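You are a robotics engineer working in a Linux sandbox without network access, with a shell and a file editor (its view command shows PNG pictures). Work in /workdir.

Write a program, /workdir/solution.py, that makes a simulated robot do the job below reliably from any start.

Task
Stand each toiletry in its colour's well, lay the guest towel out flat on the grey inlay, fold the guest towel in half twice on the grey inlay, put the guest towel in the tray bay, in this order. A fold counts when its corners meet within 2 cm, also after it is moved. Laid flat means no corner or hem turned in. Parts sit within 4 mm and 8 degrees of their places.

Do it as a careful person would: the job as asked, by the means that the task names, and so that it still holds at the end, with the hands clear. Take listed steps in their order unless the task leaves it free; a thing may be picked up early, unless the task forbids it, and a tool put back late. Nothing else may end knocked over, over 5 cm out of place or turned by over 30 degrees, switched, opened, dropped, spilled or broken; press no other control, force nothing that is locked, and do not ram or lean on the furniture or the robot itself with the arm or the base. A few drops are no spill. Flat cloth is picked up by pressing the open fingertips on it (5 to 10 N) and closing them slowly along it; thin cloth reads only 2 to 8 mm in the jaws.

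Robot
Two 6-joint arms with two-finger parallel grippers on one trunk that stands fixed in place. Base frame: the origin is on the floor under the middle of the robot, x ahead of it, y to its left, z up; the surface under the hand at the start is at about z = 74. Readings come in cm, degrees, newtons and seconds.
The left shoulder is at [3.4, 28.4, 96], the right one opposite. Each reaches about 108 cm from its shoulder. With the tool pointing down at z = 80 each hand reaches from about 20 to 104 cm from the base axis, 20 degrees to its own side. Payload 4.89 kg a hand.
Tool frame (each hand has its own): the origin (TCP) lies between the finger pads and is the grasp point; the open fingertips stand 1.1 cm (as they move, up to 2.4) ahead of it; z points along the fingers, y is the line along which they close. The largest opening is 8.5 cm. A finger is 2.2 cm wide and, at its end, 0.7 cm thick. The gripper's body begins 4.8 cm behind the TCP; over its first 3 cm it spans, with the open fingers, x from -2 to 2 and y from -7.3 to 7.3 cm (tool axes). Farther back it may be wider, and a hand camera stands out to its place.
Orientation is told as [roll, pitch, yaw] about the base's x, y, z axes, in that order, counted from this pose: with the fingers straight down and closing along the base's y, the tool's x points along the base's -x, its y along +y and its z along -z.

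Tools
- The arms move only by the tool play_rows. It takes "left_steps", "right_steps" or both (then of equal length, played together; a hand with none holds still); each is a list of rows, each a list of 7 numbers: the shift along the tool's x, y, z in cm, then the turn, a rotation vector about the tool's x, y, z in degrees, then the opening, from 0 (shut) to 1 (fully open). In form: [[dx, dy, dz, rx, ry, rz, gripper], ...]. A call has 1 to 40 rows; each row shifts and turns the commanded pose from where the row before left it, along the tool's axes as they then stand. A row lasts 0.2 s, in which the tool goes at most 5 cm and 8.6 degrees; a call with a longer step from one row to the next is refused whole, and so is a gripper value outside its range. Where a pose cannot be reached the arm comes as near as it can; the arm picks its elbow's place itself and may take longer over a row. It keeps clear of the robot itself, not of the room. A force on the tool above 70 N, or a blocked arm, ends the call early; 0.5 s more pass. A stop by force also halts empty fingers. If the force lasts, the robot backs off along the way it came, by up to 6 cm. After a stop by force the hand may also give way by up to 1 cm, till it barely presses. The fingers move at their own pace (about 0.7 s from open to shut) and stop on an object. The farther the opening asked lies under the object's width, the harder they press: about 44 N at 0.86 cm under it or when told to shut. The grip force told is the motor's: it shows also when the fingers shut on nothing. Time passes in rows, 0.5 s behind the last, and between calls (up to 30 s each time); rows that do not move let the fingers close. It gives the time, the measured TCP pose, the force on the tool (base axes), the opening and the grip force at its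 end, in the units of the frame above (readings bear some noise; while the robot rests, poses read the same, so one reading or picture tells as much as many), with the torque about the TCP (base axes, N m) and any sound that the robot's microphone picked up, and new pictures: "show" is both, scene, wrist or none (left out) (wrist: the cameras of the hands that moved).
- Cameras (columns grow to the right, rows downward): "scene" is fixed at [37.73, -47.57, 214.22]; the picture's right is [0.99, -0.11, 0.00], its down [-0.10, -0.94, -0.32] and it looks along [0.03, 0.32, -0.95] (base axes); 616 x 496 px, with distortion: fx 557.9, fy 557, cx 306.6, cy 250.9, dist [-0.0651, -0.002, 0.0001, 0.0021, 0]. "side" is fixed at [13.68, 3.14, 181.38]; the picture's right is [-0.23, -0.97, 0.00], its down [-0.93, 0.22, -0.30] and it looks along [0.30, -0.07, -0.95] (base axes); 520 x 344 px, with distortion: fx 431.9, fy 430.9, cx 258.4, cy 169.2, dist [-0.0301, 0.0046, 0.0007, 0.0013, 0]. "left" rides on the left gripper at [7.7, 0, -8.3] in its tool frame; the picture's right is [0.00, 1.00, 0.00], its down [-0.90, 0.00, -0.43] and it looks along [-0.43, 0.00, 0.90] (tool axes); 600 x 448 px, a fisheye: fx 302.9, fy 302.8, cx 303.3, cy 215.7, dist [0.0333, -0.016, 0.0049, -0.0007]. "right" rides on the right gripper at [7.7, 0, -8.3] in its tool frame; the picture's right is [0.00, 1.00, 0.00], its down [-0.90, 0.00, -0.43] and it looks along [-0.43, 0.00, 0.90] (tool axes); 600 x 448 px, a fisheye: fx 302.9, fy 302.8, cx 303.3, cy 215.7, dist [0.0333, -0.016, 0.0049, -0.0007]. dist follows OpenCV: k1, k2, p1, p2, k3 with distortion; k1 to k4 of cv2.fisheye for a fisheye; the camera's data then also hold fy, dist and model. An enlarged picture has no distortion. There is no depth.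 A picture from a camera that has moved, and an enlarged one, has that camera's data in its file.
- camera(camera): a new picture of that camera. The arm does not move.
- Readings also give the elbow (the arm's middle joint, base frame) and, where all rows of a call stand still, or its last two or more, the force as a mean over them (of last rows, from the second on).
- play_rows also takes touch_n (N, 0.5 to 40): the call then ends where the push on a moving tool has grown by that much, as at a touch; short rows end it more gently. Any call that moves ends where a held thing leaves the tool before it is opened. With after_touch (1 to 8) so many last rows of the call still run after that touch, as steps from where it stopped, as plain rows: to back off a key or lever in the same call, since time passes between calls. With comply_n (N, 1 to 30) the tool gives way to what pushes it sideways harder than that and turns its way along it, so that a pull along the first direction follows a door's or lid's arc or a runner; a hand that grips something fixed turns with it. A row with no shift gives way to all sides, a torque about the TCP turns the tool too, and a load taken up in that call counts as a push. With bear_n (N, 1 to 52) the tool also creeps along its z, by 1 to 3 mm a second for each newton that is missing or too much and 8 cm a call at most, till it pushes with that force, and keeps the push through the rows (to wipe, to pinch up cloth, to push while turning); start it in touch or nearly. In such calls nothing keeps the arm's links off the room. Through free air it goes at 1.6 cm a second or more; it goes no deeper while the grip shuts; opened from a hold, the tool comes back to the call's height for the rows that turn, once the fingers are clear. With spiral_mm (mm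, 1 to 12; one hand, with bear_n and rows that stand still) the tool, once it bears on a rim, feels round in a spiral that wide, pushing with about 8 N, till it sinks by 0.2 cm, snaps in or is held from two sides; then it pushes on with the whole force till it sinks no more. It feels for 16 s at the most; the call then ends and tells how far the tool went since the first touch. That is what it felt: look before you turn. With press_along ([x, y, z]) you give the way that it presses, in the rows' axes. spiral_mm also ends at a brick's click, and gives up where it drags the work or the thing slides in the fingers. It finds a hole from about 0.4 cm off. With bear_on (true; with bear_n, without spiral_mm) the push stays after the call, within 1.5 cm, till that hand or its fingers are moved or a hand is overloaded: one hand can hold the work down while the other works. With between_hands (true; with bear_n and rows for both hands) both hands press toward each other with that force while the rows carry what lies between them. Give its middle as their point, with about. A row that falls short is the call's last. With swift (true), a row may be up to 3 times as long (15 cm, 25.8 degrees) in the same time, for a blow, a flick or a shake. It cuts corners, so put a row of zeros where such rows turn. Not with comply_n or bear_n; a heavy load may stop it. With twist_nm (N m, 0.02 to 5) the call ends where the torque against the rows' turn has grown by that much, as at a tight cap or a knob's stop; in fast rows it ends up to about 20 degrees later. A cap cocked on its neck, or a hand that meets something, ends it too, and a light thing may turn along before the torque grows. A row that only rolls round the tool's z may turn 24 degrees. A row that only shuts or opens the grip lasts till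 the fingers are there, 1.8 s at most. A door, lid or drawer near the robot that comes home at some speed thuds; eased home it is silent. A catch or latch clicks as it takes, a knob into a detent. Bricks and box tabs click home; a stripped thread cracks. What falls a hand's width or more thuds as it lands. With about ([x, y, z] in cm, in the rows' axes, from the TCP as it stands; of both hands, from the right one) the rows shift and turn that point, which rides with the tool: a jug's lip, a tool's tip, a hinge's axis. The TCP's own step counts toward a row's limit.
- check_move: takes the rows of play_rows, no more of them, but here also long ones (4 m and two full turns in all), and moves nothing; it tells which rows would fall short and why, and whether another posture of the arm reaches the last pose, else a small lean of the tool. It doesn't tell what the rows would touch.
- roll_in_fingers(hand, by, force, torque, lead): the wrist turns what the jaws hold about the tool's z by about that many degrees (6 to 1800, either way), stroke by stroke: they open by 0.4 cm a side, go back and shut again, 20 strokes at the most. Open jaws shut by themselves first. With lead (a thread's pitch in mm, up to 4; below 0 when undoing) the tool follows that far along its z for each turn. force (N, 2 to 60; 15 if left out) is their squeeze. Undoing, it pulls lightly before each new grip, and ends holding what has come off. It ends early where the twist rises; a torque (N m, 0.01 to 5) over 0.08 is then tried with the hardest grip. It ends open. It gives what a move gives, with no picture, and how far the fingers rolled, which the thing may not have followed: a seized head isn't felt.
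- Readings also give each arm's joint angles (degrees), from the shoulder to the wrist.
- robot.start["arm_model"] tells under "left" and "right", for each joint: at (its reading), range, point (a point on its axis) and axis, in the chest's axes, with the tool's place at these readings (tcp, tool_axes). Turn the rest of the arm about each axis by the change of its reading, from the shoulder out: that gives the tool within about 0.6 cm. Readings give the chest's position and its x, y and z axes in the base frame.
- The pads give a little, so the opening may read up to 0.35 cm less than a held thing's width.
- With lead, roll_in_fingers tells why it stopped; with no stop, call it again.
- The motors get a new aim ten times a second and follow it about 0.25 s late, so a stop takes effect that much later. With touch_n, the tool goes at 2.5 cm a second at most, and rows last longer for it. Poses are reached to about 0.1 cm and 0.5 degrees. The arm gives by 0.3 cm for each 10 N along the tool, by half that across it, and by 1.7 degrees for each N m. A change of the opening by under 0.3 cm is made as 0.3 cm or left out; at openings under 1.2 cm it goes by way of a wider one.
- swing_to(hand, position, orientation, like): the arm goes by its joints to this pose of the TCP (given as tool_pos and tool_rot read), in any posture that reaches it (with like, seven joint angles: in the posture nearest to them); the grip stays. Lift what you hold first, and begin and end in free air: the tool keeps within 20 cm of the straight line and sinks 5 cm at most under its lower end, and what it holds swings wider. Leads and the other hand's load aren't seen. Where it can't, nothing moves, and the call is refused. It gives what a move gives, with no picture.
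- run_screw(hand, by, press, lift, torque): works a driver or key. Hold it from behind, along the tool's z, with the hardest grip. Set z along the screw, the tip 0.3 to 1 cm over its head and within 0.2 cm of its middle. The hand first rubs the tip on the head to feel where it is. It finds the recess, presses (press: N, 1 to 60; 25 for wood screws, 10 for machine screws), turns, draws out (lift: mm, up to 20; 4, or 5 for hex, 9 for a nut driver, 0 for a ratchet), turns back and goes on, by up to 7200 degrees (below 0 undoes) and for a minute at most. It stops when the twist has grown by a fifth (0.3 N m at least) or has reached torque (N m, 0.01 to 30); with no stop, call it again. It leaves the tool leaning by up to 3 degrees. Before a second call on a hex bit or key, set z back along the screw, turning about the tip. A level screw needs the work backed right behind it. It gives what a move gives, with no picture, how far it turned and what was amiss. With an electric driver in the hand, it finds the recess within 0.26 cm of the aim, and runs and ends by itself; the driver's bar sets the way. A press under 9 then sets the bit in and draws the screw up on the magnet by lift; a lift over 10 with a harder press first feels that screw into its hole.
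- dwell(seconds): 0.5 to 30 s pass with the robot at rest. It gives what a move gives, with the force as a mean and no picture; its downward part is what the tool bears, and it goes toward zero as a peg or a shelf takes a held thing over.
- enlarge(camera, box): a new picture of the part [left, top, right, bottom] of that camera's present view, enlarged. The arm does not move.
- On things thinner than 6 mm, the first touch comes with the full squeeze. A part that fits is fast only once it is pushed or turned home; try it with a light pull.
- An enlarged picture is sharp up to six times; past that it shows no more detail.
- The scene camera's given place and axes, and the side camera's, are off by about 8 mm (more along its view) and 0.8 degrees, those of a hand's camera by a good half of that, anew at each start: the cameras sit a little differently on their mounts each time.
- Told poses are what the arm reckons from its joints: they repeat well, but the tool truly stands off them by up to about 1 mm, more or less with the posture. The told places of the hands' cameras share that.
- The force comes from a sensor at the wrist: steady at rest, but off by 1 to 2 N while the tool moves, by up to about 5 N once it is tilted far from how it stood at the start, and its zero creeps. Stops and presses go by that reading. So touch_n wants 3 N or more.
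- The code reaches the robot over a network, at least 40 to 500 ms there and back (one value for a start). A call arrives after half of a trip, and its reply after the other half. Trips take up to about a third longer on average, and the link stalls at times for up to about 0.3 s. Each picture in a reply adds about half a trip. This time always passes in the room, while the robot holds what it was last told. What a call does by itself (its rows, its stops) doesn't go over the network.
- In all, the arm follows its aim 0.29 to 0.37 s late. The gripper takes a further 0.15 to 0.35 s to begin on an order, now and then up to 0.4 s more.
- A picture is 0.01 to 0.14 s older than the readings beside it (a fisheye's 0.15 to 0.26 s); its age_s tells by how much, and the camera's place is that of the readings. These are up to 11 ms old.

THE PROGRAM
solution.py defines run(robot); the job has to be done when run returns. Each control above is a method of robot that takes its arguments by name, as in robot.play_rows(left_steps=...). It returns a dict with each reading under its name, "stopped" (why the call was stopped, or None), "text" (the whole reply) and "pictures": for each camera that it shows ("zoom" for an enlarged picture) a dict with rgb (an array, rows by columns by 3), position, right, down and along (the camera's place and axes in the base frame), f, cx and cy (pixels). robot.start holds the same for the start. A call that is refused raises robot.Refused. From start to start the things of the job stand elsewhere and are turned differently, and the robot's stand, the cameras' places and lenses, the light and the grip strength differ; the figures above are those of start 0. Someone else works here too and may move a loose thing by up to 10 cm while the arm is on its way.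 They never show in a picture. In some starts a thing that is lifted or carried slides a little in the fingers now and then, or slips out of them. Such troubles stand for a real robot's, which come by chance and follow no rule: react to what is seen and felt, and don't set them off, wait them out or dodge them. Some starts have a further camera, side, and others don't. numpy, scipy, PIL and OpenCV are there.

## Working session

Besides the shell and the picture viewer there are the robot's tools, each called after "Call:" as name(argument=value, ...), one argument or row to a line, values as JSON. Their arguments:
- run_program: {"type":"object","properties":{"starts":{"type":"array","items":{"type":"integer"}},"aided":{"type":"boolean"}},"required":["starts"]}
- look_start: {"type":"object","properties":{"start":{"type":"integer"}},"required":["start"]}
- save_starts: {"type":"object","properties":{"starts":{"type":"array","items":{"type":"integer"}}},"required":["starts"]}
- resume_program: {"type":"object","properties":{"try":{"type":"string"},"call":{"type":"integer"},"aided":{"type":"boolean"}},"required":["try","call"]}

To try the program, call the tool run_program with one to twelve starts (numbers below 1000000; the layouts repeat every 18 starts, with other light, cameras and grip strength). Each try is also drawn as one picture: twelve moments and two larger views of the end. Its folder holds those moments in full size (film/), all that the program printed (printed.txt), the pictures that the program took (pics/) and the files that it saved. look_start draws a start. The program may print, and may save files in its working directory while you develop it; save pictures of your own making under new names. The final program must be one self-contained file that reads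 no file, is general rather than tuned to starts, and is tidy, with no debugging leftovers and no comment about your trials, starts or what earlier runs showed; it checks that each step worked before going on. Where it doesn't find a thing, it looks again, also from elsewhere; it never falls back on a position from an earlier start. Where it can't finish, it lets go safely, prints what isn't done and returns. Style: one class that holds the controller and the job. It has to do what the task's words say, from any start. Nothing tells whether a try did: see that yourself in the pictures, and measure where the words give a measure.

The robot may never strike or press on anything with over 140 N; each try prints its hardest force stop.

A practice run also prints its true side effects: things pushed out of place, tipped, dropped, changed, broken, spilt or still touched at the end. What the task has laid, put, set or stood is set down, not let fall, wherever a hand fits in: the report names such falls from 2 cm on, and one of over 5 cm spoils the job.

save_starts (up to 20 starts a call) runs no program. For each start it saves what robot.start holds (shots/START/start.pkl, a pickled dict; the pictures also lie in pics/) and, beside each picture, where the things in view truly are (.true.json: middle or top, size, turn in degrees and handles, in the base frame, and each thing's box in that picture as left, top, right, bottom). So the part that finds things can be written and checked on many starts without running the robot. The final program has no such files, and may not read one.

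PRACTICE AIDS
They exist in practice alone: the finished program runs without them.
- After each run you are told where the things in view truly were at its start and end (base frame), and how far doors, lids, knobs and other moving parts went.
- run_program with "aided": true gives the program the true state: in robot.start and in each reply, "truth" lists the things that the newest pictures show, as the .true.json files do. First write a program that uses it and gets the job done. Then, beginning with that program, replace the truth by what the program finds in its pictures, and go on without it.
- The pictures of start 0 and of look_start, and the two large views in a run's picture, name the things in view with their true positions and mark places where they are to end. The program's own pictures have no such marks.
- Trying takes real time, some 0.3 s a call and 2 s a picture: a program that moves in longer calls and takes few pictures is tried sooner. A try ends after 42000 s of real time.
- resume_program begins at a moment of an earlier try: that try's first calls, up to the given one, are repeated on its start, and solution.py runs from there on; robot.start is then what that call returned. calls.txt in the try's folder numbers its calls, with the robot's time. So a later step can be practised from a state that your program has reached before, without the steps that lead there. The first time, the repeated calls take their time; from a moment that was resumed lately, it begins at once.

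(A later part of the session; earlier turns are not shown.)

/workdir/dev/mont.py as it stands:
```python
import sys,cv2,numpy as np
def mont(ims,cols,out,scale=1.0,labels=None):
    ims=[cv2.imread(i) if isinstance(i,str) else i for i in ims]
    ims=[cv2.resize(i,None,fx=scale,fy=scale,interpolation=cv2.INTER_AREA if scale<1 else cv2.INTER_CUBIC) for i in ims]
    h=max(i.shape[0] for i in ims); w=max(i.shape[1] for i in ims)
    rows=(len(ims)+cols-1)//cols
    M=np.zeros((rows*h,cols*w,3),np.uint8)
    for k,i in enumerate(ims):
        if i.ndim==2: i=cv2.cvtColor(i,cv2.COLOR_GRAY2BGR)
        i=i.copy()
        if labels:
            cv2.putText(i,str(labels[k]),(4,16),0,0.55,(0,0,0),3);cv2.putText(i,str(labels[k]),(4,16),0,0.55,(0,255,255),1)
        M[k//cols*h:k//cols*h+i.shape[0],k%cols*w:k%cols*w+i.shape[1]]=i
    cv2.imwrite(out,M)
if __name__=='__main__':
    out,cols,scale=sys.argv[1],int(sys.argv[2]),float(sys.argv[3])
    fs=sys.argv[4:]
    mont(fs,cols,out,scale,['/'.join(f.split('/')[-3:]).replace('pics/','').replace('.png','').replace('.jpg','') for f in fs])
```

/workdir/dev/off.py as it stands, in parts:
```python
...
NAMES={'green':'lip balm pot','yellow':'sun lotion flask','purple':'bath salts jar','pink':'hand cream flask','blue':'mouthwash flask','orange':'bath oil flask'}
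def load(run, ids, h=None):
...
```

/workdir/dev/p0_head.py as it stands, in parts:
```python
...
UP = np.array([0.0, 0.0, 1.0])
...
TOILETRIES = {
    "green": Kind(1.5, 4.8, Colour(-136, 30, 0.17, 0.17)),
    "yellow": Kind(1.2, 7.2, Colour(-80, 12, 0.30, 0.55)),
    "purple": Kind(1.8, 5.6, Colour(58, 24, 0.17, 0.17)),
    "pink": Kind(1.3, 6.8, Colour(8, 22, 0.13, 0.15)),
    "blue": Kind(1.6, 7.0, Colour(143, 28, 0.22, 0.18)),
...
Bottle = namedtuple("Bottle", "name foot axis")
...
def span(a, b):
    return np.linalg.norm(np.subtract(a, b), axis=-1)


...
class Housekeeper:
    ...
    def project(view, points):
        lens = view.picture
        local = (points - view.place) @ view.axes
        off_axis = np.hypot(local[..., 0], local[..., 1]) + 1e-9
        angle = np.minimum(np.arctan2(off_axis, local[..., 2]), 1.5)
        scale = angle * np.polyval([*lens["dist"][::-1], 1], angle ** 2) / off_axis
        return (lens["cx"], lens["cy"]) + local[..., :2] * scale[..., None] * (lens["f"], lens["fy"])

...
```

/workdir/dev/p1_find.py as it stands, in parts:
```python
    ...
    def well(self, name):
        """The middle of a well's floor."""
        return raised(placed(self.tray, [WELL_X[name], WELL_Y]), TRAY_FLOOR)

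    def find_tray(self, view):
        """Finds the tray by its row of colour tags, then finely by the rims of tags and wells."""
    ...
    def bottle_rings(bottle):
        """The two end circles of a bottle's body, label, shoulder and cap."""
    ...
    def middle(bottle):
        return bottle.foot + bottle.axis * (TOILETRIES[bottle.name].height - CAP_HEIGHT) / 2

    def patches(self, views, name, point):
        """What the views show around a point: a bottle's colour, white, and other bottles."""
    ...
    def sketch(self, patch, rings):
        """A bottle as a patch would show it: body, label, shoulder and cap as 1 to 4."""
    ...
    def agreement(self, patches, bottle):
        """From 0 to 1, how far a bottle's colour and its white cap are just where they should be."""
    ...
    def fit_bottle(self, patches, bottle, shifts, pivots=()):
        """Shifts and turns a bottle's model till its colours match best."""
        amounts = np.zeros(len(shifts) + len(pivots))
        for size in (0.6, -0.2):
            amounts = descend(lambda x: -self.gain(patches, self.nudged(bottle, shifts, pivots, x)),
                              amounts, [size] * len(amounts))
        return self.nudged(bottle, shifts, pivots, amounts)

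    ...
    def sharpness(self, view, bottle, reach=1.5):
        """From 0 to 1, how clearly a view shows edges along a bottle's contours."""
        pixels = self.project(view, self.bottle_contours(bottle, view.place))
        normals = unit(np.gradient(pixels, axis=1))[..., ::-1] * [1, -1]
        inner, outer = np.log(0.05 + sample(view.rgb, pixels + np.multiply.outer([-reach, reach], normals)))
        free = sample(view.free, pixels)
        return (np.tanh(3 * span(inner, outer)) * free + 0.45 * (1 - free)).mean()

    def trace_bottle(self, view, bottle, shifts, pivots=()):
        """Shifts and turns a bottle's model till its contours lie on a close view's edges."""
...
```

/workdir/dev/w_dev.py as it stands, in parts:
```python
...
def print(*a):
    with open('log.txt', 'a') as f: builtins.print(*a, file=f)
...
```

```bash
cd /workdir/dev; cat p1_find.py; cat tv.py vv.py | head -80
```

```text
    # ---------------------------------------------------------------- finding things

    def find_board(self, views):
        rgb, seen = self.top_view(views, BOARD_TOP)
        dark = (seen & (rgb.max(axis=-1) < 0.62) & (tint(rgb)[1] < 0.2) & ~grown(self.towel, 1)
                & (self.map_points[..., 0] > FRONT_EDGE) & (np.abs(self.map_points[..., 1] - 30) < 22))
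        points = self.map_points[largest_part(grown(grown(dark, -0.9), 0.9))].astype(np.float32)
        if len(points) * CELL ** 2 > 120:
            self.board = map_polygon(cv2.boxPoints(cv2.minAreaRect(points)))

    def well(self, name):
        """The middle of a well's floor."""
        return raised(placed(self.tray, [WELL_X[name], WELL_Y]), TRAY_FLOOR)

    def find_tray(self, view):
        """Finds the tray by its row of colour tags, then finely by the rims of tags and wells."""
        pixels = self.project(view, raised(self.map_points, TRAY_TOP))
        spots = {}
        for name in TOILETRIES:
            colour = sample(view.colours[name], pixels)
            spots[name] = cv2.blur(colour, (11, 9)) - cv2.blur(colour, (21, 21))
        middles = np.mgrid[-14:14:0.4, -52:-26:0.4].reshape(2, -1).T
        yaws = np.arange(-40, 41, 2)
        match = np.array([np.mean([
            map_value(spots[name], middles + placed([0, 0, yaw], [WELL_X[name], TAG_Y]))
            for name in TOILETRIES], axis=0) for yaw in yaws])
        if match.max() < 0.15:
            return False
        row, column = np.unravel_index(match.argmax(), match.shape)
        coarse = np.array([*middles[column], yaws[row]])

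        rims, normals = [], []
        for name, kind in TOILETRIES.items():
            if name not in self.seated:
                rims += list([WELL_X[name], WELL_Y] + (kind.radius + WELL_PLAY) * CIRCLE)
                normals += list(CIRCLE)
            for normal, along in product(CIRCLE[::6], (-0.6, 0, 0.6)):
                rims.append([WELL_X[name], TAG_Y] + (normal + along * normal[::-1]) * TAG_HALF)
                normals.append(normal)
        sides = rims + np.multiply.outer([-0.1, 0.1], normals)
        image = np.log(cv2.GaussianBlur(view.rgb, (0, 0), 0.8))

        def dullness(tray):
            inner, outer = sample(image, self.project(view, raised(placed(tray, sides), TRAY_TOP)))
            return -np.tanh(2 * span(inner, outer)).mean()

        nudges = product(np.arange(-0.4, 0.41, 0.2), np.arange(-0.4, 0.41, 0.2), (-1.2, 0, 1.2))
        start = min((coarse + nudge for nudge in nudges), key=dullness)
        self.tray = descend(dullness, start, [0.1, 0.1, 0.5])
        return True

    @staticmethod
    def bottle_rings(bottle):
        """The two end circles of a bottle's body, label, shoulder and cap."""
        kind = TOILETRIES[bottle.name]
        shoulder = kind.height - CAP_HEIGHT
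        levels = np.array([0, *(shoulder - LABEL_BELOW_SHOULDER), shoulder, kind.height])
        across = unit(np.cross(bottle.axis, [0.48, 0.6, 0.64]))
        circle = kind.radius * CIRCLE @ [across, np.cross(bottle.axis, across)]
        return (bottle.foot + np.c_[levels[:-1], levels[1:]][..., None, None] * bottle.axis
                + np.array([1, 1, 1, CAP_SHARE])[:, None, None, None] * circle)

    @staticmethod
    def middle(bottle):
        return bottle.foot + bottle.axis * (TOILETRIES[bottle.name].height - CAP_HEIGHT) / 2

    def patches(self, views, name, point):
        """What the views show around a point: a bottle's colour, white, and other bottles."""
        kind, found = TOILETRIES[name], []
        for view in views:
            pixel, distance = self.project(view, point), span(view.place, point)
            if sample(view.free, pixel[None])[0] < 0.5:
                continue
            scale = 12 * view.picture["f"] / distance / PATCH
            corner = pixel - scale * PATCH / 2
            pixels = corner + scale * np.indices((PATCH, PATCH)).T
            rgb, colour = sample(view.rgb, pixels), sample(view.colours[name], pixels)
            hue, strength = tint(rgb)
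            glare = ((np.abs(wrap(hue - kind.colour.hue)) < 30) & (rgb.max(axis=-1) > 1)
                     | (sample(view.picture["rgb"], pixels).max(axis=-1) > 248))
            doubt = np.maximum(sample(sum(view.colours.values()), pixels), 0.75 * glare)
            weight = sample(view.free, pixels) * scale * (1 - 0.8 * np.clip(doubt - colour, 0, 1))
            white = np.clip(2.2 - 10 * strength, 0, 1) * np.clip(1.4 * rgb[..., 1] - 0.7, 0, 1)
            found.append(SimpleNamespace(
                view=view, corner=corner, scale=scale, colour=colour, white=white, weight=weight,
                gains=[weight * (2 * colour - 0.8), weight * (0.5 * white - 0.3 - 0.3 * colour)]))
        return found

    def sketch(self, patch, rings):
        """A bottle as a patch would show it: body, label, shoulder and cap as 1 to 4."""
        outlines = (self.project(patch.view, rings).reshape(4, -1, 2) - patch.corner) / patch.scale
        outlines += 0.5 * unit(outlines.mean(axis=1, keepdims=True) - outlines)
        canvas = np.zeros((PATCH, PATCH), np.uint8)
        for part in np.argsort(-span(rings.mean(axis=(1, 2)), patch.view.place)):
            hull = cv2.convexHull(np.rint(16 * outlines[part]).astype(np.int32))
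            cv2.fillConvexPoly(canvas, hull, int(1 + part), shift=4)
        return canvas

    def gain(self, patches, bottle):
        rings = self.bottle_rings(bottle)
        total = 0.0
        for patch in patches:
            canvas = self.sketch(patch, rings)
            total += np.where(canvas & 1, *patch.gains)[canvas > 0].sum()
        return total

    def agreement(self, patches, bottle):
        """From 0 to 1, how far a bottle's colour and its white cap are just where they should be."""
        both, either, white, cap = 0.0, 1e-6, 1e-6, 1e-6
        for patch in patches:
            canvas = self.sketch(patch, self.bottle_rings(bottle))
            near = cv2.dilate(canvas, np.ones((25, 25))) > 0
            both += (patch.weight * patch.colour * (canvas & 1)).sum()
            either += (patch.weight * np.maximum(patch.colour, canvas & 1))[near].sum()
            white += (patch.weight * patch.white)[canvas == 4].sum()
            cap += patch.weight[canvas == 4].sum()
        return both / either * min(0.5 + 2 * white / cap, 1)

    def nudged(self, bottle, shifts, pivots, amounts):
        """A bottle shifted along some directions and turned about others, by 0.3 rad for 1."""
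        middle = self.middle(bottle)
        turning = 0.3 * np.dot(amounts[len(shifts):], np.reshape(pivots, (-1, 3)))
        foot, axis = Rotation.from_rotvec(turning).apply([bottle.foot - middle, bottle.axis])
        return Bottle(bottle.name, middle + np.dot(amounts[:len(shifts)], shifts) + foot, axis)

    def fit_bottle(self, patches, bottle, shifts, pivots=()):
        """Shifts and turns a bottle's model till its colours match best."""
        amounts = np.zeros(len(shifts) + len(pivots))
        for size in (0.6, -0.2):
            amounts = descend(lambda x: -self.gain(patches, self.nudged(bottle, shifts, pivots, x)),
                              amounts, [size] * len(amounts))
        return self.nudged(bottle, shifts, pivots, amounts)

    @staticmethod
    def bottle_contours(bottle, eye):
        """The lines that a bottle shows to an eye, each as a row of points."""
        kind, ramp = TOILETRIES[bottle.name], np.linspace(-1, 1, 12)
        shoulder, cap = kind.height - CAP_HEIGHT, CAP_SHARE * kind.radius
        sideways = np.cross(bottle.axis, eye - bottle.foot)
        limb = np.arccos(kind.radius / max(span(sideways, 0), 1.2 * kind.radius))
        far_end = shoulder if (eye - bottle.foot) @ bottle.axis > 0 else 0
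        lines = [(level, kind.radius, limb * ramp)
                 for level in (0, *(shoulder - LABEL_BELOW_SHOULDER))]
        lines.append((far_end, kind.radius, np.pi + (np.pi - limb) * ramp))
        for side in (1, -1):
            lines += [(shoulder * (part + 0.23 * ramp), kind.radius, side * limb)
                      for part in (0.25, 0.75)]
            lines.append((kind.height, cap, side * np.pi / 2 * (1 + ramp)))
        level, radius, angle = np.array([np.broadcast_arrays(*line) for line in lines]).swapaxes(0, 1)
        frame = [np.cross(unit(sideways), bottle.axis), unit(sideways), bottle.axis]
        return bottle.foot + np.stack([radius * np.cos(angle), radius * np.sin(angle), level], -1) @ frame

    def sharpness(self, view, bottle, reach=1.5):
        """From 0 to 1, how clearly a view shows edges along a bottle's contours."""
        pixels = self.project(view, self.bottle_contours(bottle, view.place))
        normals = unit(np.gradient(pixels, axis=1))[..., ::-1] * [1, -1]
        inner, outer = np.log(0.05 + sample(view.rgb, pixels + np.multiply.outer([-reach, reach], normals)))
        free = sample(view.free, pixels)
        return (np.tanh(3 * span(inner, outer)) * free + 0.45 * (1 - free)).mean()

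    def trace_bottle(self, view, bottle, shifts, pivots=()):
        """Shifts and turns a bottle's model till its contours lie on a close view's edges."""
        def dullness(amounts, reach=1.5):
            return -self.sharpness(view, self.nudged(bottle, shifts, pivots, amounts), reach)

        count = len(shifts) + len(pivots)
        guesses = sorted(product((-0.5, -0.25, 0, 0.25, 0.5), repeat=count), key=lambda x: dullness(x, 3))
        fits = [descend(dullness, np.array(guess), [0.15] * count) for guess in [[0] * count] + guesses[:3]]
        return self.nudged(bottle, shifts, pivots, min(fits, key=dullness))

    def settle(self, patches, bottle):
        """Refits a bottle on the ground where it is, or above that if several views show it so."""
        upright = bottle.axis[2] > 0.95
        level = map_value(self.ground(), self.middle(bottle))
        level += 0 if upright else TOILETRIES[bottle.name].radius
        resting = self.fit_bottle(patches, bottle._replace(foot=raised(bottle.foot, level)),
                                  np.eye(3)[:2], [] if upright else [UP])
        if len(patches) < 2:
            return resting
        free = self.fit_bottle(patches, resting, np.eye(3),
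                               [] if upright else [UP, np.cross(UP, bottle.axis)])
        propped = (self.middle(free)[2] > self.middle(resting)[2] + 0.25
                   and self.agreement(patches, free) > self.agreement(patches, resting) + 0.08)
        return free if propped else resting

    def search_pose(self, patches, name, point):
        """The best match among the ways that a bottle can stand or lie near a point."""
        point = raised(point, map_value(self.ground(), point))
        spots = point + raised([(0, 0), *(1.3 * CIRCLE[::4])], 0)
        standing = [Bottle(name, spot, UP) for spot in spots]
        lying = [Bottle(name, spot + TOILETRIES[name].radius * UP - 1.8 * axis, axis)
                 for axis in raised(CIRCLE[::2], 0) for spot in spots]
        for guesses in (standing, lying):
            guesses.sort(key=lambda guess: -self.gain(patches, guess))
        turned = next(guess for guess in lying if guess.axis @ lying[0].axis < -0.7)
        fits = [self.fit_bottle(patches, guess, np.eye(3)[:2], pivots)
                for guess, pivots in ((standing[0], []), (lying[0], [UP]), (turned, [UP]))]
        return max(fits, key=lambda fit: self.gain(patches, fit))

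    def find_bottle(self, name, views):
        """The best match for a toiletry among the blobs of its colour, or None."""
        kind, seeds = TOILETRIES[name], []
        tag = placed(self.tray, [WELL_X[name], TAG_Y])
        for view in views:
            mask = cv2.morphologyEx(np.uint8(view.colours[name] > 0.5), cv2.MORPH_OPEN, np.ones((2, 2)))
            mask = cv2.morphologyEx(mask, cv2.MORPH_CLOSE, np.ones((5, 5)))
            _, labels, stats, pixels = cv2.connectedComponentsWithStats(mask)
            for label, point in enumerate(self.locate(view, pixels[1:], 2.5), 1):
                area = stats[label, 4] * (span(view.place, point) / view.picture["f"]) ** 2
                if (0.8 < area < 40 and FRONT_EDGE - 4 < point[0] < 42 and span(point[:2], tag) > 1.6
                        and RIGHT_WALL < point[1] < LEFT_WALL and unit(view.place - point)[2] > 0.55):
                    vivid = np.percentile(tint(view.rgb[labels == label])[1], 80) - 0.8 * kind.colour.on_wood
                    seeds.append((min(area, 5) * vivid / span(view.place, point), point))
        tried, best, best_agreement = [], None, 0.38
        for _, point in sorted(seeds, key=lambda seed: -seed[0]):
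            if len(tried) > 5 or best_agreement > 0.62 or any(span(point, p) < 2.5 for p in tried):
                continue
            tried.append(point)
            steep = [view for view in views if unit(view.place - point)[2] > 0.55]
            for _ in range(2):
                patches = self.patches(steep, name, point)
                bottle = self.search_pose(patches, name, point)
                point = bottle.foot + 2 * bottle.axis
            if self.agreement(patches, bottle) > 0.25:
                bottle = self.settle(patches, bottle)
            if self.agreement(patches, bottle) > best_agreement:
                best, best_agreement = bottle, self.agreement(patches, bottle)
        return best

    def unknown_things(self, views):
        """Where on the map the colours show of toiletries that were not made out."""
        marks = np.zeros(MAP_SHAPE, bool)
        for name, view in product(TOILETRIES.keys() - self.bottles.keys(), views[:5]):
            marks |= sample(view.colours[name], self.project(view, raised(self.map_points, 2))) > 0.5
        return grown(grown(marks & ~grown(self.towel, 2), -0.3), 1) & self.inlay

    def ground(self):
        """The height of the table, the board and the tray on the map."""
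        heights = np.float32(self.board * BOARD_TOP)
        if self.tray is not None:
            for y, half, height in ((0, TRAY_HALF, TRAY_TOP), (BAY_Y, BAY_HALF, TRAY_FLOOR)):
                heights[map_polygon(placed(self.tray, rectangle([0, y], half)))] = height
        return heights
"""top views: tv.py cols scale RUN:ids[:h] ..."""
from off import *
def tv(run,ids,height=.5,box=(-27,27,-32,32),draw=True):
    h,vs=load(run,ids); h.see_towel(vs,height); rgb,seen=h.top_view(vs,height); im=bgr(rgb*seen[...,None])
    a,b=np.int32(to_cells([[box[0],box[2]],[box[1],box[3]]])); im=cv2.resize(im[a[0]:b[0],a[1]:b[1]],None,fx=2,fy=2)
    px=lambda p:tuple(np.int32((to_cells(p)-a)*2+1)[::-1].tolist())
    if draw:
      try:
        for c in h.towel_corners(): cv2.line(im,px(c.tip),px(c.tip+2.5*c.inward),(0,160,0) if c.flaw<1 else (255,0,0),2)
        for p in h.outline()[::3]: im[px(p)[1]%im.shape[0],px(p)[0]%im.shape[1]]=0
      except RuntimeError: pass
    t=[t for t in vs[-1].truth or [] if t['name']=='guest towel']
    if t:
        for c in t[0]['own_corners']: cv2.circle(im,px(c-h.origin),4,(0,0,0),1)
    return im
if __name__=='__main__':
    ims=[];lab=[]
    for a in sys.argv[3:]:
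        p=a.split(':'); ims.append(tv(glob.glob('/workdir/runs/'+p[0].replace('_','_start')+('' if '_' in p[0] else '_*'))[0],[int(i) for i in p[1].split(',')],*map(float,p[2:3]),*([tuple(map(float,p[3].split(',')))] if len(p)>3 else []))); lab.append(':'.join(p[:2]))
    mont(ims,int(sys.argv[1]),'/workdir/view/a.jpg',float(sys.argv[2]),lab)
"""vv.py RUN cols scale items: 'a,b:z' top view or raw id"""
from tv import *
r=glob.glob('/workdir/runs/'+sys.argv[1].replace('_','_start')+('' if '_' in sys.argv[1] else '_*'))[0]; ims=[]
for a in sys.argv[4:]:
    if ':' in a:
        p=a.split(':'); y=float(p[2]) if len(p)>2 else 8
        ims.append(cv2.resize(tv(r,[int(i) for i in p[0].split(',')],float(p[1]),(-20,20,y-26.7,y+26.7)),(600,448)))
    else: ims.append(np.ascontiguousarray(load(r,[int(a)])[1][0].picture['rgb'][...,::-1]))
mont(ims,int(sys.argv[2]),'/workdir/view/a.jpg',float(sys.argv[3]),sys.argv[4:])
```

```bash
cd /workdir/dev; for s in 4 8; do echo == $s; grep -n "blocked\|forearm" /workdir/runs/032_start$s/log.txt | head -1; n=$(grep -n "blocked\|forearm" /workdir/runs/032_start$s/log.txt | head -1 | cut -d: -f1); sed -n "$((n-7)),$((n+8))p" /workdir/runs/032_start$s/log.txt | cut -c1-230; done; cat off.py; ls /workdir/runs/032_start4 | head -20
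```

```text
== 4
271:  #222 t546 advance_a_toiletry>close_in>travel L 26.3,20.0,26.8/0,15,-0 F-0,-1,-1 w8.51/0 stopped in row 6 (left hand): the arm was blocked (forearm on something outside); the comm left hand out of reach, approached as far as the arm can: row 5 (row 5: joint 3 at its end (1 is at the shoulder); short by 1.9 cm and 0.0 degrees)
  #216 V66 left advance_a_toiletry>survey>look_from
  #217 V67 right advance_a_toiletry>survey>look_from
  #218 t536 survey>look_from>travel L 26.0,20.0,17.0/0,15,-0 F-1,-1,-1 w8.51/0 R 26.0,-24.0,17.1/0,15,-0 F-1,0,0 w8.47/0 
  #219 V68 left advance_a_toiletry>survey>look_from
  #220 V69 right advance_a_toiletry>survey>look_from
SURVEY tray [  0.43 -40.16  -2.13] ['orange', 'pink', 'purple', 'yellow'] green err -0.08,-0.13,0.00 tilt 90/90 blue err 14.16,72.65,20.83 tilt 0/137 real 657
  #221 t544 close_in>stand_aside>travel R -3.9,-33.0,26.1/0,0,-0 F0,0,-0 w8.47/0 
  #222 t546 advance_a_toiletry>close_in>travel L 26.3,20.0,26.8/0,15,-0 F-0,-1,-1 w8.51/0 stopped in row 6 (left hand): the arm was blocked (forearm on something outside); the comm left hand out of reach, approached as far as the 
advance_a_toiletry: stopped in row 6 (left hand): the arm was blocked (forearm on something outside); the commanded pose is now the measured one
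FAILED advance_a_toiletry
  #223 t547 survey>look_from>travel L 26.3,19.9,26.7/0,15,-0 F-0,-1,-1 w8.51/0 R -3.9,-33.0,26.1/0,0,-0 F-0,0,0 w8.47/0 stopped in row 3 (left hand): the arm was blocked (forearm on something outside); the comm left hand out of re
advance_a_toiletry: stopped in row 3 (left hand): the arm was blocked (forearm on something outside); the commanded pose is now the measured one
FAILED advance_a_toiletry
  #224 t548 survey>look_from>travel L 26.3,19.9,26.6/0,16,-0 F-0,-1,-1 w8.51/0 R -3.9,-33.0,26.1/0,0,-0 F-1,0,-0 w8.47/0 stopped in row 3 (left hand): the arm was blocked (forearm on something outside); the comm left hand out of r
advance_a_toiletry: stopped in row 3 (left hand): the arm was blocked (forearm on something outside); the commanded pose is now the measured one
FAILED advance_a_toiletry
== 8
260:  #220 t528 advance_a_toiletry>close_in>travel L 26.2,20.1,26.9/-0,15,0 F-0,1,-1 w8.51/0 stopped in row 5 (left hand): the arm was blocked (forearm on something outside); the comm left hand out of reach, approached as far as the arm can: row 5 (row 5: joint 3 at its end (1 is at the shoulder); short by 2.0 cm and 0.0 degrees)
  #214 V82 left advance_a_toiletry>survey>look_from
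  #215 V83 right advance_a_toiletry>survey>look_from
  #216 t520 survey>look_from>travel L 26.0,20.0,17.0/-0,15,0 F0,1,-0 w8.51/0 R 25.9,-24.0,17.0/0,15,-0 F0,2,1 w8.51/0 
  #217 V84 left advance_a_toiletry>survey>look_from
  #218 V85 right advance_a_toiletry>survey>look_from
SURVEY tray [ -0.18 -40.64   0.13] ['orange', 'pink', 'purple'] yellow err -0.04,0.08,-0.00 tilt 0/0 green err -0.01,0.08,-0.00 tilt 0/0 blue err 12.40,71.97,21.84 tilt 0/120 real 628
  #219 t526 close_in>stand_aside>travel R -4.0,-33.2,26.0/-0,-0,0 F0,1,-0 w8.51/0 
  #220 t528 advance_a_toiletry>close_in>travel L 26.2,20.1,26.9/-0,15,0 F-0,1,-1 w8.51/0 stopped in row 5 (left hand): the arm was blocked (forearm on something outside); the comm left hand out of reach, approached as far as the a
advance_a_toiletry: stopped in row 5 (left hand): the arm was blocked (forearm on something outside); the commanded pose is now the measured one
FAILED advance_a_toiletry
  #221 t529 survey>look_from>travel L 26.2,20.0,26.8/-0,15,0 F0,1,0 w8.51/0 R -3.9,-33.1,26.0/-0,0,0 F0,0,-0 w8.51/0 stopped in row 3 (left hand): the arm was blocked (forearm on something outside); the comm left hand out of reach
advance_a_toiletry: stopped in row 3 (left hand): the arm was blocked (forearm on something outside); the commanded pose is now the measured one
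FAILED advance_a_toiletry
  #222 t530 survey>look_from>travel L 26.2,19.9,26.8/-0,16,0 F0,0,-0 w8.51/0 R -3.9,-33.1,26.0/-0,0,0 F0,0,0 w8.51/0 stopped in row 3 (left hand): the arm was blocked (forearm on something outside); the comm left hand out of reach
advance_a_toiletry: stopped in row 3 (left hand): the arm was blocked (forearm on something outside); the commanded pose is now the measured one
FAILED advance_a_toiletry
import glob, pickle, os, sys, time
sys.path.insert(0,'/workdir/dev')
from mont import mont
exec(''.join(open(f).read() for f in sorted(glob.glob('/workdir/dev/p[0-9]_*.py'))))
np.set_printoptions(precision=2, suppress=True, linewidth=200)
NAMES={'green':'lip balm pot','yellow':'sun lotion flask','purple':'bath salts jar','pink':'hand cream flask','blue':'mouthwash flask','orange':'bath oil flask'}
def load(run, ids, h=None):
    vs=[]
    for i in ids:
        d=pickle.load(open(f'{run}/v{i:03d}.pkl','rb'))
        if 'rgb' not in d['pic']: d['pic']['rgb']=cv2.imdecode(d['png'],1)
        if h is None: h=Housekeeper(SimpleNamespace(start=dict(d['reading'],arm_model=d['arm']))); h.T={}
        h.reading=d['reading']; h.origin=d['origin']; h.mount_error=d['mount']; h.grey=d['grey']
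        for k,x in d.get('state',{}).items(): setattr(h,k,x)
        for t in d['truth'] or []: h.T[t['name']]=t
        v=h.view_of(d['hand'],d['pic']); v.truth=d['truth']; vs.append(v)
    return h,vs
def bgr(rgb,g=170): return np.ascontiguousarray(np.clip(rgb*g,0,255).astype(np.uint8)[...,::-1])
def runs(n): return sorted(glob.glob(f'/workdir/runs/{n:03d}_*'),key=lambda s:int(s.split('start')[-1].split('_')[0]))
calls.txt
film
film.png
log.txt
pics
printed.txt
solution.py
v001.pkl
v002.pkl
v003.pkl
v004.pkl
v005.pkl
v006.pkl
v007.pkl
v008.pkl
v009.pkl
v010.pkl
v011.pkl
v012.pkl
v013.pkl
```

```bash
cd /workdir/dev; for s in 2 4 8; do echo == $s; grep "SURVEY\|LETGO" /workdir/runs/032_start$s/log.txt | head -22| cut -c1-100; done; grep " V[0-9]* right.*survey" /workdir/runs/032_start4/log.txt | awk '{printf "%s ", $2}'
```

```text
== 2
SURVEY tray [ -0.91 -40.44  -0.13] [] blue err -0.20,-0.17,-0.00 tilt 0/0 purple err -0.23,-0.10,-0.
LETGO orange [ -4.04 -16.    -0.03] well [-15.36  32.97  -0.63]
LETGO orange [ 11.34 -48.96   0.61] well [0.02 0.01 0.01]
SURVEY tray [ -0.94 -40.46  -0.06] ['orange'] blue err -0.21,-0.16,-0.00 tilt 0/0 purple err -0.19,-
LETGO blue [ -3.95 -15.95  -0.01] well [-10.36  33.02  -0.61]
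LETGO blue [  6.11 -48.8    0.91] well [-0.29  0.16  0.31]
SURVEY tray [ -0.91 -40.49  -0.15] ['blue', 'orange'] purple err -0.18,-0.11,-0.00 tilt 90/90 green 
LETGO pink [ -3.91 -16.01  -0.02] well [-5.43 32.99 -0.62]
LETGO pink [  1.17 -48.73   0.99] well [-0.35  0.26  0.39]
SURVEY tray [ -0.77 -40.59  -0.75] ['blue', 'orange', 'pink'] purple err -0.19,-0.12,-0.00 tilt 90/9
LETGO purple [ -1.31 -17.5    1.89] well [ 2.02 31.56  1.29]
LETGO purple [ -3.97 -15.93   0.1 ] well [-0.64 33.13 -0.5 ]
LETGO purple [ -2.74 -49.21   0.59] well [ 0.6  -0.14 -0.01]
SURVEY tray [  0.08 -40.86  -2.27] ['blue', 'orange', 'pink', 'purple'] green err -0.06,-0.17,-0.00 
LETGO yellow [ -4.01 -16.    -0.01] well [ 3.6  33.06 -0.61]
LETGO yellow [ -7.81 -49.01   0.85] well [-0.21  0.06  0.25]
SURVEY tray [  0.08 -40.91  -2.25] ['orange', 'pink', 'purple', 'yellow'] green err -0.10,-0.13,-0.0
LETGO green [ -4.03 -16.05  -0.01] well [ 8.47 32.87 -0.61]
LETGO green [-12.46 -48.92   0.59] well [ 0.04  0.01 -0.01]
SURVEY tray [ -0.06 -40.99  -1.57] ['green', 'orange', 'pink', 'purple', 'yellow'] real 815
SURVEY tray [ -0.07 -40.99  -1.52] ['green', 'orange', 'pink', 'purple', 'yellow'] real 879
SURVEY tray [ -0.06 -41.    -1.45] ['green', 'orange', 'pink', 'purple', 'yellow'] real 947
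== 4
SURVEY tray [ -1.   -40.5   -0.04] [] pink err -0.08,-0.05,-0.00 tilt 0/0 purple err -0.04,-0.02,-0.
LETGO orange [ -4.15 -14.01  -0.05] well [-15.39  34.99  -0.65]
LETGO orange [ 11.24 -49.08   0.83] well [-0.01 -0.07  0.23]
SURVEY tray [ -0.97 -40.6   -0.25] ['orange'] pink err -0.04,-0.03,-0.00 tilt 0/0 purple err -0.04,-
LETGO blue [ -3.92 -14.01   0.1 ] well [-10.27  35.11  -0.5 ]
LETGO blue [  7.01 -49.16   0.87] well [ 0.66 -0.03  0.27]
SURVEY tray [ -0.29 -40.56  -0.26] ['blue', 'orange'] pink err -0.05,-0.03,-0.00 tilt 0/0 purple err
LETGO pink [ -4.02 -14.    -0.02] well [-6.14 35.08 -0.62]
LETGO pink [  2.11 -48.45   0.81] well [-0.01  0.62  0.21]
SURVEY tray [  0.07 -40.05  -1.82] ['blue', 'orange', 'pink'] purple err -0.04,0.01,-0.00 tilt 0/0 g
LETGO purple [ -3.98 -14.03  -0.01] well [-1.32 34.43 -0.61]
LETGO purple [ -2.66 -48.39   0.95] well [-0.01  0.08  0.35]
SURVEY tray [  0.47 -40.13  -2.25] ['blue', 'orange', 'pink', 'purple'] green err -0.08,-0.11,0.00 t
LETGO yellow [ -1.5  -15.49   1.17] well [ 5.71 32.84  0.57]
LETGO yellow [ -3.95 -13.97  -0.01] well [ 3.25 34.37 -0.61]
LETGO yellow [ -7.23 -48.37   0.6 ] well [-0.03 -0.04 -0.  ]
SURVEY tray [  0.43 -40.16  -2.13] ['orange', 'pink', 'purple', 'yellow'] green err -0.08,-0.13,0.00
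== 8
SURVEY tray [ -0.97 -40.56   0.12] [] yellow err -0.06,0.11,-0.00 tilt 0/0 blue err -0.04,0.01,0.00 
LETGO orange [ -3.89 -15.94   0.03] well [-15.19  33.1   -0.57]
LETGO orange [ 11.84 -49.06   0.87] well [ 0.54 -0.02  0.27]
SURVEY tray [ -0.3  -40.61  -0.15] ['orange'] yellow err -0.05,0.10,-0.00 tilt 0/0 blue err -0.06,0.
SURVEY tray [ -0.32 -40.6   -0.13] ['orange'] yellow err -0.05,0.08,-0.00 tilt 0/0 blue err -0.07,0.
LETGO blue [ -3.96 -16.     0.01] well [-10.97  33.12  -0.59]
LETGO blue [  6.74 -49.03   0.9 ] well [-0.27  0.09  0.3 ]
SURVEY tray [ -0.3  -40.59  -0.06] ['orange'] yellow err -0.04,0.07,-0.00 tilt 0/0 green err 0.02,0.
LETGO pink [ -4.06 -16.01   0.05] well [-6.2  33.08 -0.55]
LETGO pink [  2.04 -48.85   0.95] well [-0.1   0.24  0.35]
SURVEY tray [ -0.21 -40.65   0.13] ['orange', 'pink'] yellow err -0.03,0.08,-0.00 tilt 0/0 green err
LETGO purple [ -3.93 -16.04   0.2 ] well [-1.29 33.12 -0.4 ]
LETGO purple [ -2.78 -49.     0.86] well [-0.15  0.15  0.26]
SURVEY tray [ -0.18 -40.64   0.13] ['orange', 'pink', 'purple'] yellow err -0.04,0.08,-0.00 tilt 0/0
V10 V12 V13 V19 V21 V22 V28 V30 V31 V37 V39 V40 V46 V48 V49 V56 V58 V59 V61 V63 V65 V67 V69 
```

View /workdir/runs/032_start4/film.png

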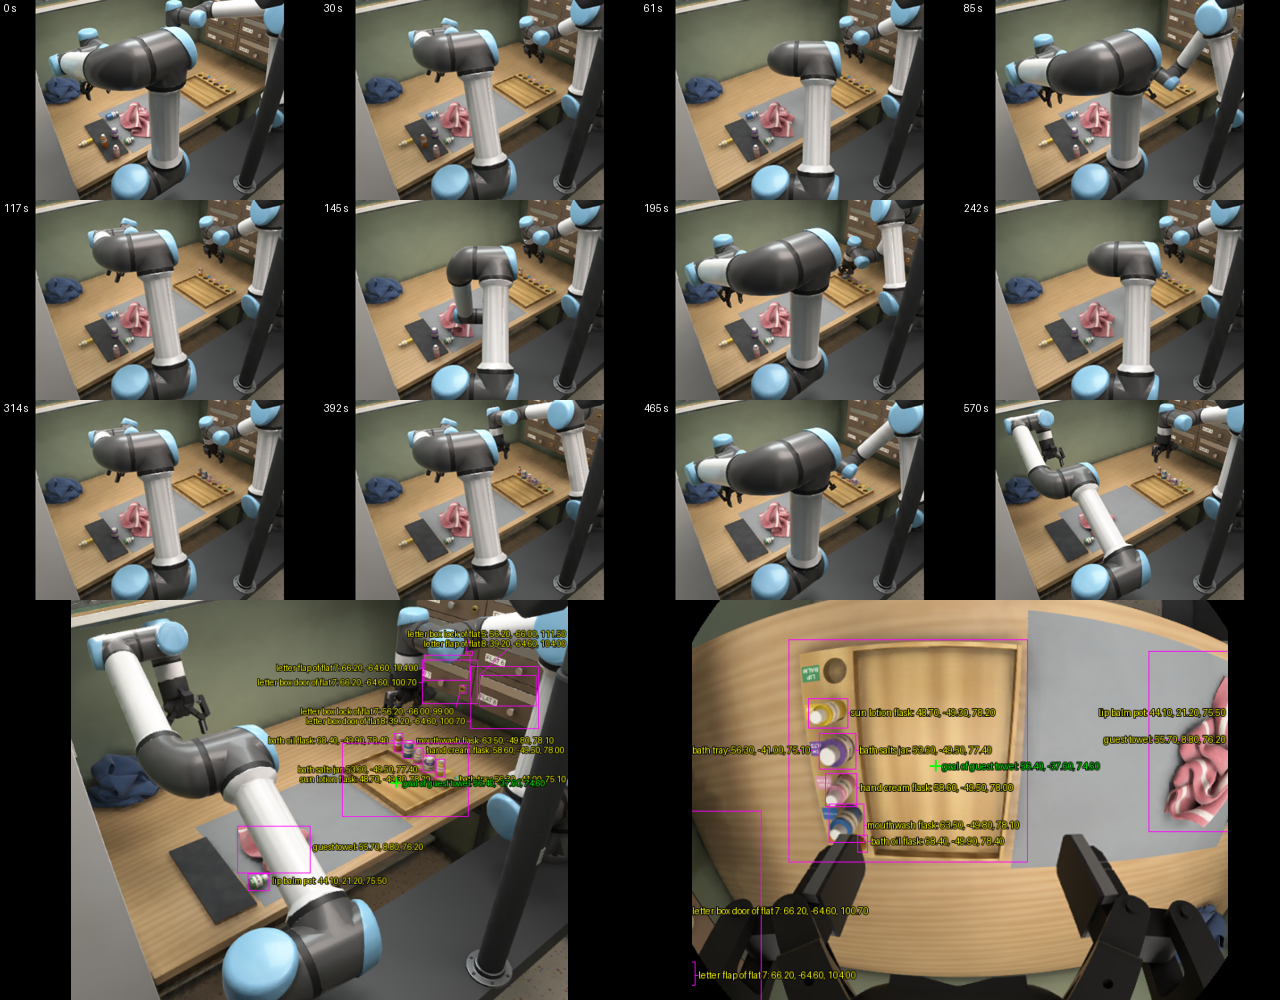

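```bash
cd /workdir/dev; grep -B6 "LETGO.* -4[89]\.[0-9]* " /workdir/runs/032_start4/log.txt | grep -v "glimpse\|^--" | head -26 | cut -c1-330 | sed 's/advance_a_toiletry>put>//; s/stopped in row/row/'
```

```text
  #41 t91 put>sink_into_well>travel R 10.9,-48.6,11.4/-17,-10,-60 F-0,0,0 w2.75/21 
GLIMPSE [-0.08 -0.    0.08] err 0.05,-0.06,0.00 tilt 0/0
  #43 t94 sink_into_well R 11.2,-48.9,9.1/-17,-10,-60 F-0,-0,1 w2.75/21 
  #44 t96 sink_into_well R 11.2,-48.9,8.6/-17,-10,-60 F-0,1,0 w2.75/22 row 7 (right hand): the force on the tool changed by as much as was asked; the 
  #45 t99 sink_into_well R 11.1,-48.9,7.1/-18,-10,-60 F-1,-0,1 w2.75/21 row 5 (right hand): it sank and bears again, or is held from two sides; the com
LETGO orange [ 11.24 -49.08   0.83] well [-0.01 -0.07  0.23]
  #76 t172 put>sink_into_well>travel R 6.1,-48.9,10.5/-10,-18,-30 F-0,-0,0 w3.19/22 
GLIMPSE [-0.04  0.    0.05] err 0.10,-0.10,-0.05 tilt 0/0
  #78 t175 sink_into_well R 6.1,-49.0,8.3/-10,-17,-30 F-0,-0,0 w3.19/22 
  #79 t176 sink_into_well R 6.2,-49.0,7.8/-10,-17,-30 F-1,0,0 w3.19/21 row 6 (right hand): the force on the tool changed by as much as was asked; the 
  #80 t195 sink_into_well R 6.8,-49.1,6.4/-10,-18,-30 F-1,6,9 w3.19/21 
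LETGO blue [  7.01 -49.16   0.87] well [ 0.66 -0.03  0.27]
  #111 t272 put>sink_into_well>travel R 1.7,-48.9,10.4/-10,-18,-30 F-0,-0,0 w2.55/22 
GLIMPSE [-0.11  0.    0.12] err 0.03,0.01,-0.01 tilt 0/0
  #113 t274 sink_into_well R 2.0,-49.0,8.2/-10,-17,-30 F-1,0,1 w2.55/22 
  #114 t276 sink_into_well R 2.0,-49.0,7.7/-10,-18,-30 F-0,-0,0 w2.55/21 row 7 (right hand): the force on the tool changed by as much as was asked; the 
  #115 t295 sink_into_well R 2.0,-48.4,6.2/-10,-17,-30 F-7,-1,9 w2.55/21 
LETGO pink [  2.11 -48.45   0.81] well [-0.01  0.62  0.21]
  #146 t368 put>sink_into_well>travel R -2.9,-48.3,9.1/-7,-13,-30 F-0,-1,-0 w3.56/21 
GLIMPSE [-0.05 -0.    0.05] err 0.05,-0.05,0.00 tilt 0/0
  #148 t370 sink_into_well R -2.6,-48.5,6.8/-7,-13,-30 F-1,-0,-0 w3.56/21 
  #149 t372 sink_into_well R -2.6,-48.5,6.6/-8,-13,-30 F-0,-0,2 w3.56/21 row 5 (right hand): the force on the tool changed by as much as was asked; the 
  #150 t379 sink_into_well R -2.6,-48.4,5.0/-8,-13,-30 F-1,-0,2 w3.56/21 row 5 (right hand): it sank and bears again, or is held from two sides; the com
LETGO purple [ -2.66 -48.39   0.95] well [-0.01  0.08  0.35]
GLIMPSE [-0.12  0.    0.14] err 0.10,0.01,-0.00 tilt 0/0
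  #192 t479 put>sink_into_well>travel R -7.3,-48.2,10.8/-4,-15,-15 F-0,0,0 w2.35/21 
```

```bash
cd /workdir/dev; cat > t_seat.py <<'E'
from off import *
import re
ims=[]
for run in sys.argv[1:]:
  for r in sorted(glob.glob('/workdir/runs/'+run)):
    L=open(r+'/log.txt').read().splitlines(); groups=[];cur=[]
    for l in L:
        m=re.match(r'  #\d+ V(\d+) \w+ .*survey',l)
        if m: cur.append(int(m[1]))
        if l.startswith('SURVEY'): groups.append(cur[:5]); cur=[]
    out=[]
    for g in groups[2:7]:
        h,vs=load(r,g[3:]); h.find_tray(vs[-1]); o=''
        for name in TOILETRIES:
            t=h.T.get(NAMES[name]); 
            if not t or span(np.array(t['centre'][:2])-h.origin[:2],h.well(name)[:2])>1: continue
            b=Bottle(name,h.well(name),UP); p=h.patches(vs,name,h.middle(b)); fit=h.fit_bottle(p,b,np.eye(3)[:2])
            d,a=span(fit.foot,b.foot),h.agreement(p,fit)
            if d>.3 or a<.4: o+=' %s d%.2f a%.2f'%(name,d,a)
            if (d>.45 or a<.3) and len(ims)<4 and (r,name) not in [i[0] for i in ims]:
                c=h.project(vs[-1],h.middle(b)).astype(int); cr=lambda im:im[max(c[1]-70,0):c[1]+70,c[0]-110:c[0]+110]
                ims.append(((r,name),np.vstack([cr(vs[-1].picture['rgb'][...,::-1]),cr(np.dstack([vs[-1].colours[name]*255]*3).astype(np.uint8))])))
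        out.append(o)
    print(r.split('/')[-1],' |'.join(out))
if ims: mont([i[1] for i in ims],4,'/workdir/view/a.jpg',1.6)
E
python3 t_seat.py '032_*'
```

```text
032_start0  blue d0.08 a0.37 | pink d0.17 a0.32 blue d0.10 a0.36 | pink d0.18 a0.34 blue d0.12 a0.36 | pink d0.18 a0.31 blue d0.08 a0.35 | pink d0.15 a0.34 blue d0.12 a0.35
032_start1  blue d0.23 a0.39 | blue d0.18 a0.38 | blue d0.18 a0.39 | blue d0.17 a0.39 | purple d0.32 a0.57 blue d0.36 a0.39
032_start2  blue d0.06 a0.34 | blue d0.13 a0.34 | blue d0.20 a0.30 | blue d0.29 a0.28 orange d0.35 a0.50 | blue d0.26 a0.28
032_start3  | | | |
032_start4  blue d0.17 a0.36 | blue d0.19 a0.34 | blue d0.12 a0.32 | blue d0.12 a0.30
032_start6  blue d0.07 a0.36 | blue d0.08 a0.34 | blue d0.10 a0.34 orange d0.32 a0.61 | blue d0.12 a0.33 | blue d0.16 a0.33
032_start7  blue d0.21 a0.35 | blue d0.21 a0.36 | blue d0.22 a0.35 | blue d0.22 a0.35 | blue d0.18 a0.34
032_start8  | blue d0.01 a0.25 | pink d0.14 a0.30 blue d0.05 a0.25 | pink d0.15 a0.32 blue d0.10 a0.24
```

View /workdir/view/a.jpg

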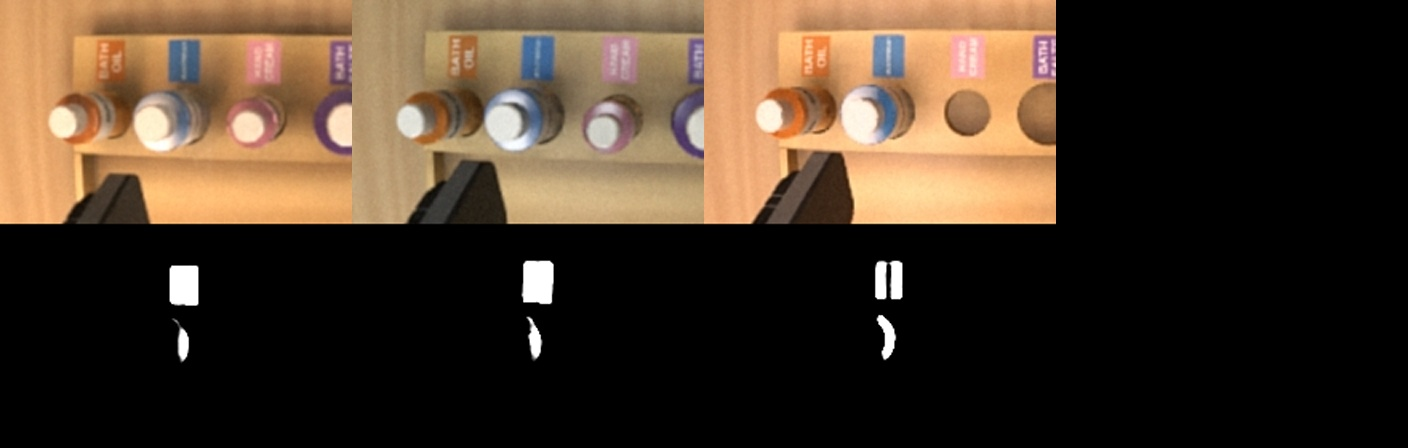

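```bash
cd /workdir/dev; cat > t_ins.py <<'E'
import sys,glob,re
for run in sys.argv[1:]:
  for r in sorted(glob.glob('/workdir/runs/'+run)):
    try: L=open(r+'/log.txt').read().splitlines()
    except OSError: continue
    o=[]
    for i,l in enumerate(L):
        m=re.match(r'LETGO (\w+) .* well \[ *(\S+) +(\S+) +(\S+?) *\]',l)
        if m and abs(float(m[3]))<3:
            j=max(k for k in range(i) if L[k].startswith('GLIMPSE')); n=i-j-1
            e=re.search(r'err (\S+)',L[j]); 
            o.append('%s%s(%s|%s,%s,%s)'%(m[1][:2],'S' if n>2 else '',e[1].rsplit(',',1)[0] if e else '',*m.groups()[1:]))
    print(r.split('/')[-1],' '.join(o).replace('0.','.'))
E
python3 t_ins.py '032_*' '013_*'; grep -h "hardest\|stop" /workdir/runs/032_start4/calls.txt | head -3; sed -n 44,46p /workdir/runs/032_start4/calls.txt | cut -c1-300
```

```text
032_start0 or(.02,.07|-.03,.02,.01) bl(-.02,-.02|.03,.03,-.01) pi(-.01,.06|-.07,-.09,.28) pu(.03,.05|-.04,-.09,-.29) ye(.05,-.03|.05,-.07,.) gr(.04,-.07|.05,-.08,.02)
032_start1 or(.03,-.05|-.06,-.01,.15) bl(.09,-.06|.05,.02,.23) piS(.12,-.10|-.09,.06,.29) pu(.11,-.10|.01,-.01,.02) ye(.15,-.01|-.01,-.03,.01) gr(.04,-.09|.07,-.05,-.01)
032_start2 or(.01,.09|.02,.01,.01) blS(-.05,.07|-.29,.16,.31) piS(-.02,.11|-.35,.26,.39) puS(-.05,.05|.6,-.14,-.01) yeS(-.08,.11|-.21,.06,.25) gr(-.06,.06|.04,.01,-.01)
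032_start3 or(.00,-.03|-.,-.07,.) bl(.02,.01|-.02,-.05,.01) pi(.05,-.02|.04,-.03,-.01) pu(.04,.07|.03,-.06,.) ye(.02,-.00|-.07,.04,-.01) gr(-.02,.06|-.03,-.03,.01)
032_start4 orS(.05,-.06|-.01,-.07,.23) blS(.10,-.10|.66,-.03,.27) piS(.03,.01|-.01,.62,.21) puS(.05,-.05|-.01,.08,.35) ye(.09,-.03|-.03,-.04,-.)
032_start6 or(.01,-.06|.04,-.03,.) blS(.05,.01|.58,-.06,.22) piS(.02,.06|-.06,.16,.1) pu(.14,-.04|-.02,-.01,.02) yeS(.15,-.03|-.,.62,.18) gr(.03,-.08|-.06,.05,-.01)
032_start7 orS(-.11,.07|-.02,.22,.36) blS(-.08,.03|-.23,.19,.28) piS(-.11,.07|-.16,.17,.27) puS(-.09,.14|-.,.13,.3) ye(-.12,.08|-.,.09,-.) gr(-.14,.08|.07,-.06,.03)
032_start8 orS(.04,-.04|.54,-.02,.27) blS(.01,.06|-.27,.09,.3) piS(.02,.01|-.1,.24,.35) puS(.09,-.02|-.15,.15,.26)
44 95.7 s play_rows
45 98.7 s play_rows
46 100.6 s play_rowsTraceback (most recent call last):
  File "/workdir/dev/t_ins.py", line 10, in <module>
    j=max(k for k in range(i) if L[k].startswith('GLIMPSE')); n=i-j-1
ValueError: max() iterable argument is empty
```

```bash
cd /workdir/dev; cat > t_seat.py <<'E'
from off import *
import re
from multiprocessing import Pool
def one(r):
    L=open(r+'/log.txt').read().splitlines(); groups=[];cur=[];out=[]
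    for l in L:
        m=re.match(r'  #\d+ V(\d+) \w+ .*survey',l)
        if m: cur.append(int(m[1]))
        if l.startswith('SURVEY'): groups.append(cur[:5]); cur=[]
    for g in groups[:7:2]:
        if len(g)<5: continue
        h,vs=load(r,g[3:]); h.find_tray(vs[-1])
        for name in TOILETRIES:
            t=h.T.get(NAMES[name]); inn=bool(t and span(np.array(t['centre'][:2])-h.origin[:2],h.well(name)[:2])<1)
            b=Bottle(name,h.well(name),UP); p=h.patches(vs,name,h.middle(b)); fit=h.fit_bottle(p,b,np.eye(3)[:2])
            tr=h.trace_bottle(vs[-1],b,np.eye(3)[:2]); cv=h.sketch(p[-1],h.bottle_rings(tr))
            out.append((name,inn,span(fit.foot,b.foot),h.agreement(p,fit),span(tr.foot,b.foot),h.agreement(p,tr),h.sharpness(vs[-1],tr),p[-1].white[cv==4].mean()))
    return out
if __name__=='__main__':
    R=[r for a in sys.argv[1:] for r in glob.glob('/workdir/runs/'+a)]
    O=sum(Pool(4).map(one,R),[])
    print('dfit afit dtrace atrace sharp white')
    for inn in (True,False):
        for n in TOILETRIES:
            A=np.array([o[2:] for o in O if o[0]==n and o[1]==inn]); print(inn,n,len(A),A.min(0),A.max(0))
E
nproc; python3 t_seat.py '032_*' '013_*'
```

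```text
2
dfit afit dtrace atrace sharp white
True green 5 [0.07 0.42 0.12 0.37 0.69 0.71] [0.29 0.5  0.32 0.49 0.88 0.77]
True yellow 8 [0.04 0.47 0.05 0.43 0.66 0.55] [0.25 0.57 0.39 0.54 0.78 0.77]
True purple 16 [0.04 0.57 0.03 0.53 0.81 0.76] [0.32 0.63 0.36 0.6  0.94 0.95]
True pink 19 [0.03 0.3  0.03 0.27 0.68 0.69] [0.27 0.53 0.33 0.52 0.89 0.94]
True blue 29 [0.05 0.25 0.01 0.25 0.69 0.75] [0.36 0.46 0.34 0.46 0.86 0.93]
True orange 31 [0.03 0.5  0.02 0.49 0.75 0.48] [0.32 0.63 0.34 0.63 0.88 0.71]
False green 37 [2.98 0.   0.21 0.   0.66 0.  ] [12.7   0.18  0.33  0.01  0.74  0.  ]
False yellow 34 [0.12 0.   0.32 0.03 0.58 0.  ] [15.33  0.22  0.46  0.07  0.66  0.  ]
False purple 26 [0.21 0.   0.11 0.   0.73 0.  ] [15.6   0.12  0.22  0.02  0.85  0.  ]
False pink 23 [1.25 0.   0.15 0.03 0.7  0.  ] [4.84 0.19 0.3  0.05 0.81 0.  ]
False blue 13 [1.24 0.   0.33 0.01 0.51 0.  ] [17.78  0.15  1.08  0.04  0.65  0.08]
False orange 11 [2.14 0.   0.18 0.03 0.4  0.  ] [9.83 0.15 1.06 0.1  0.49 0.  ]
```

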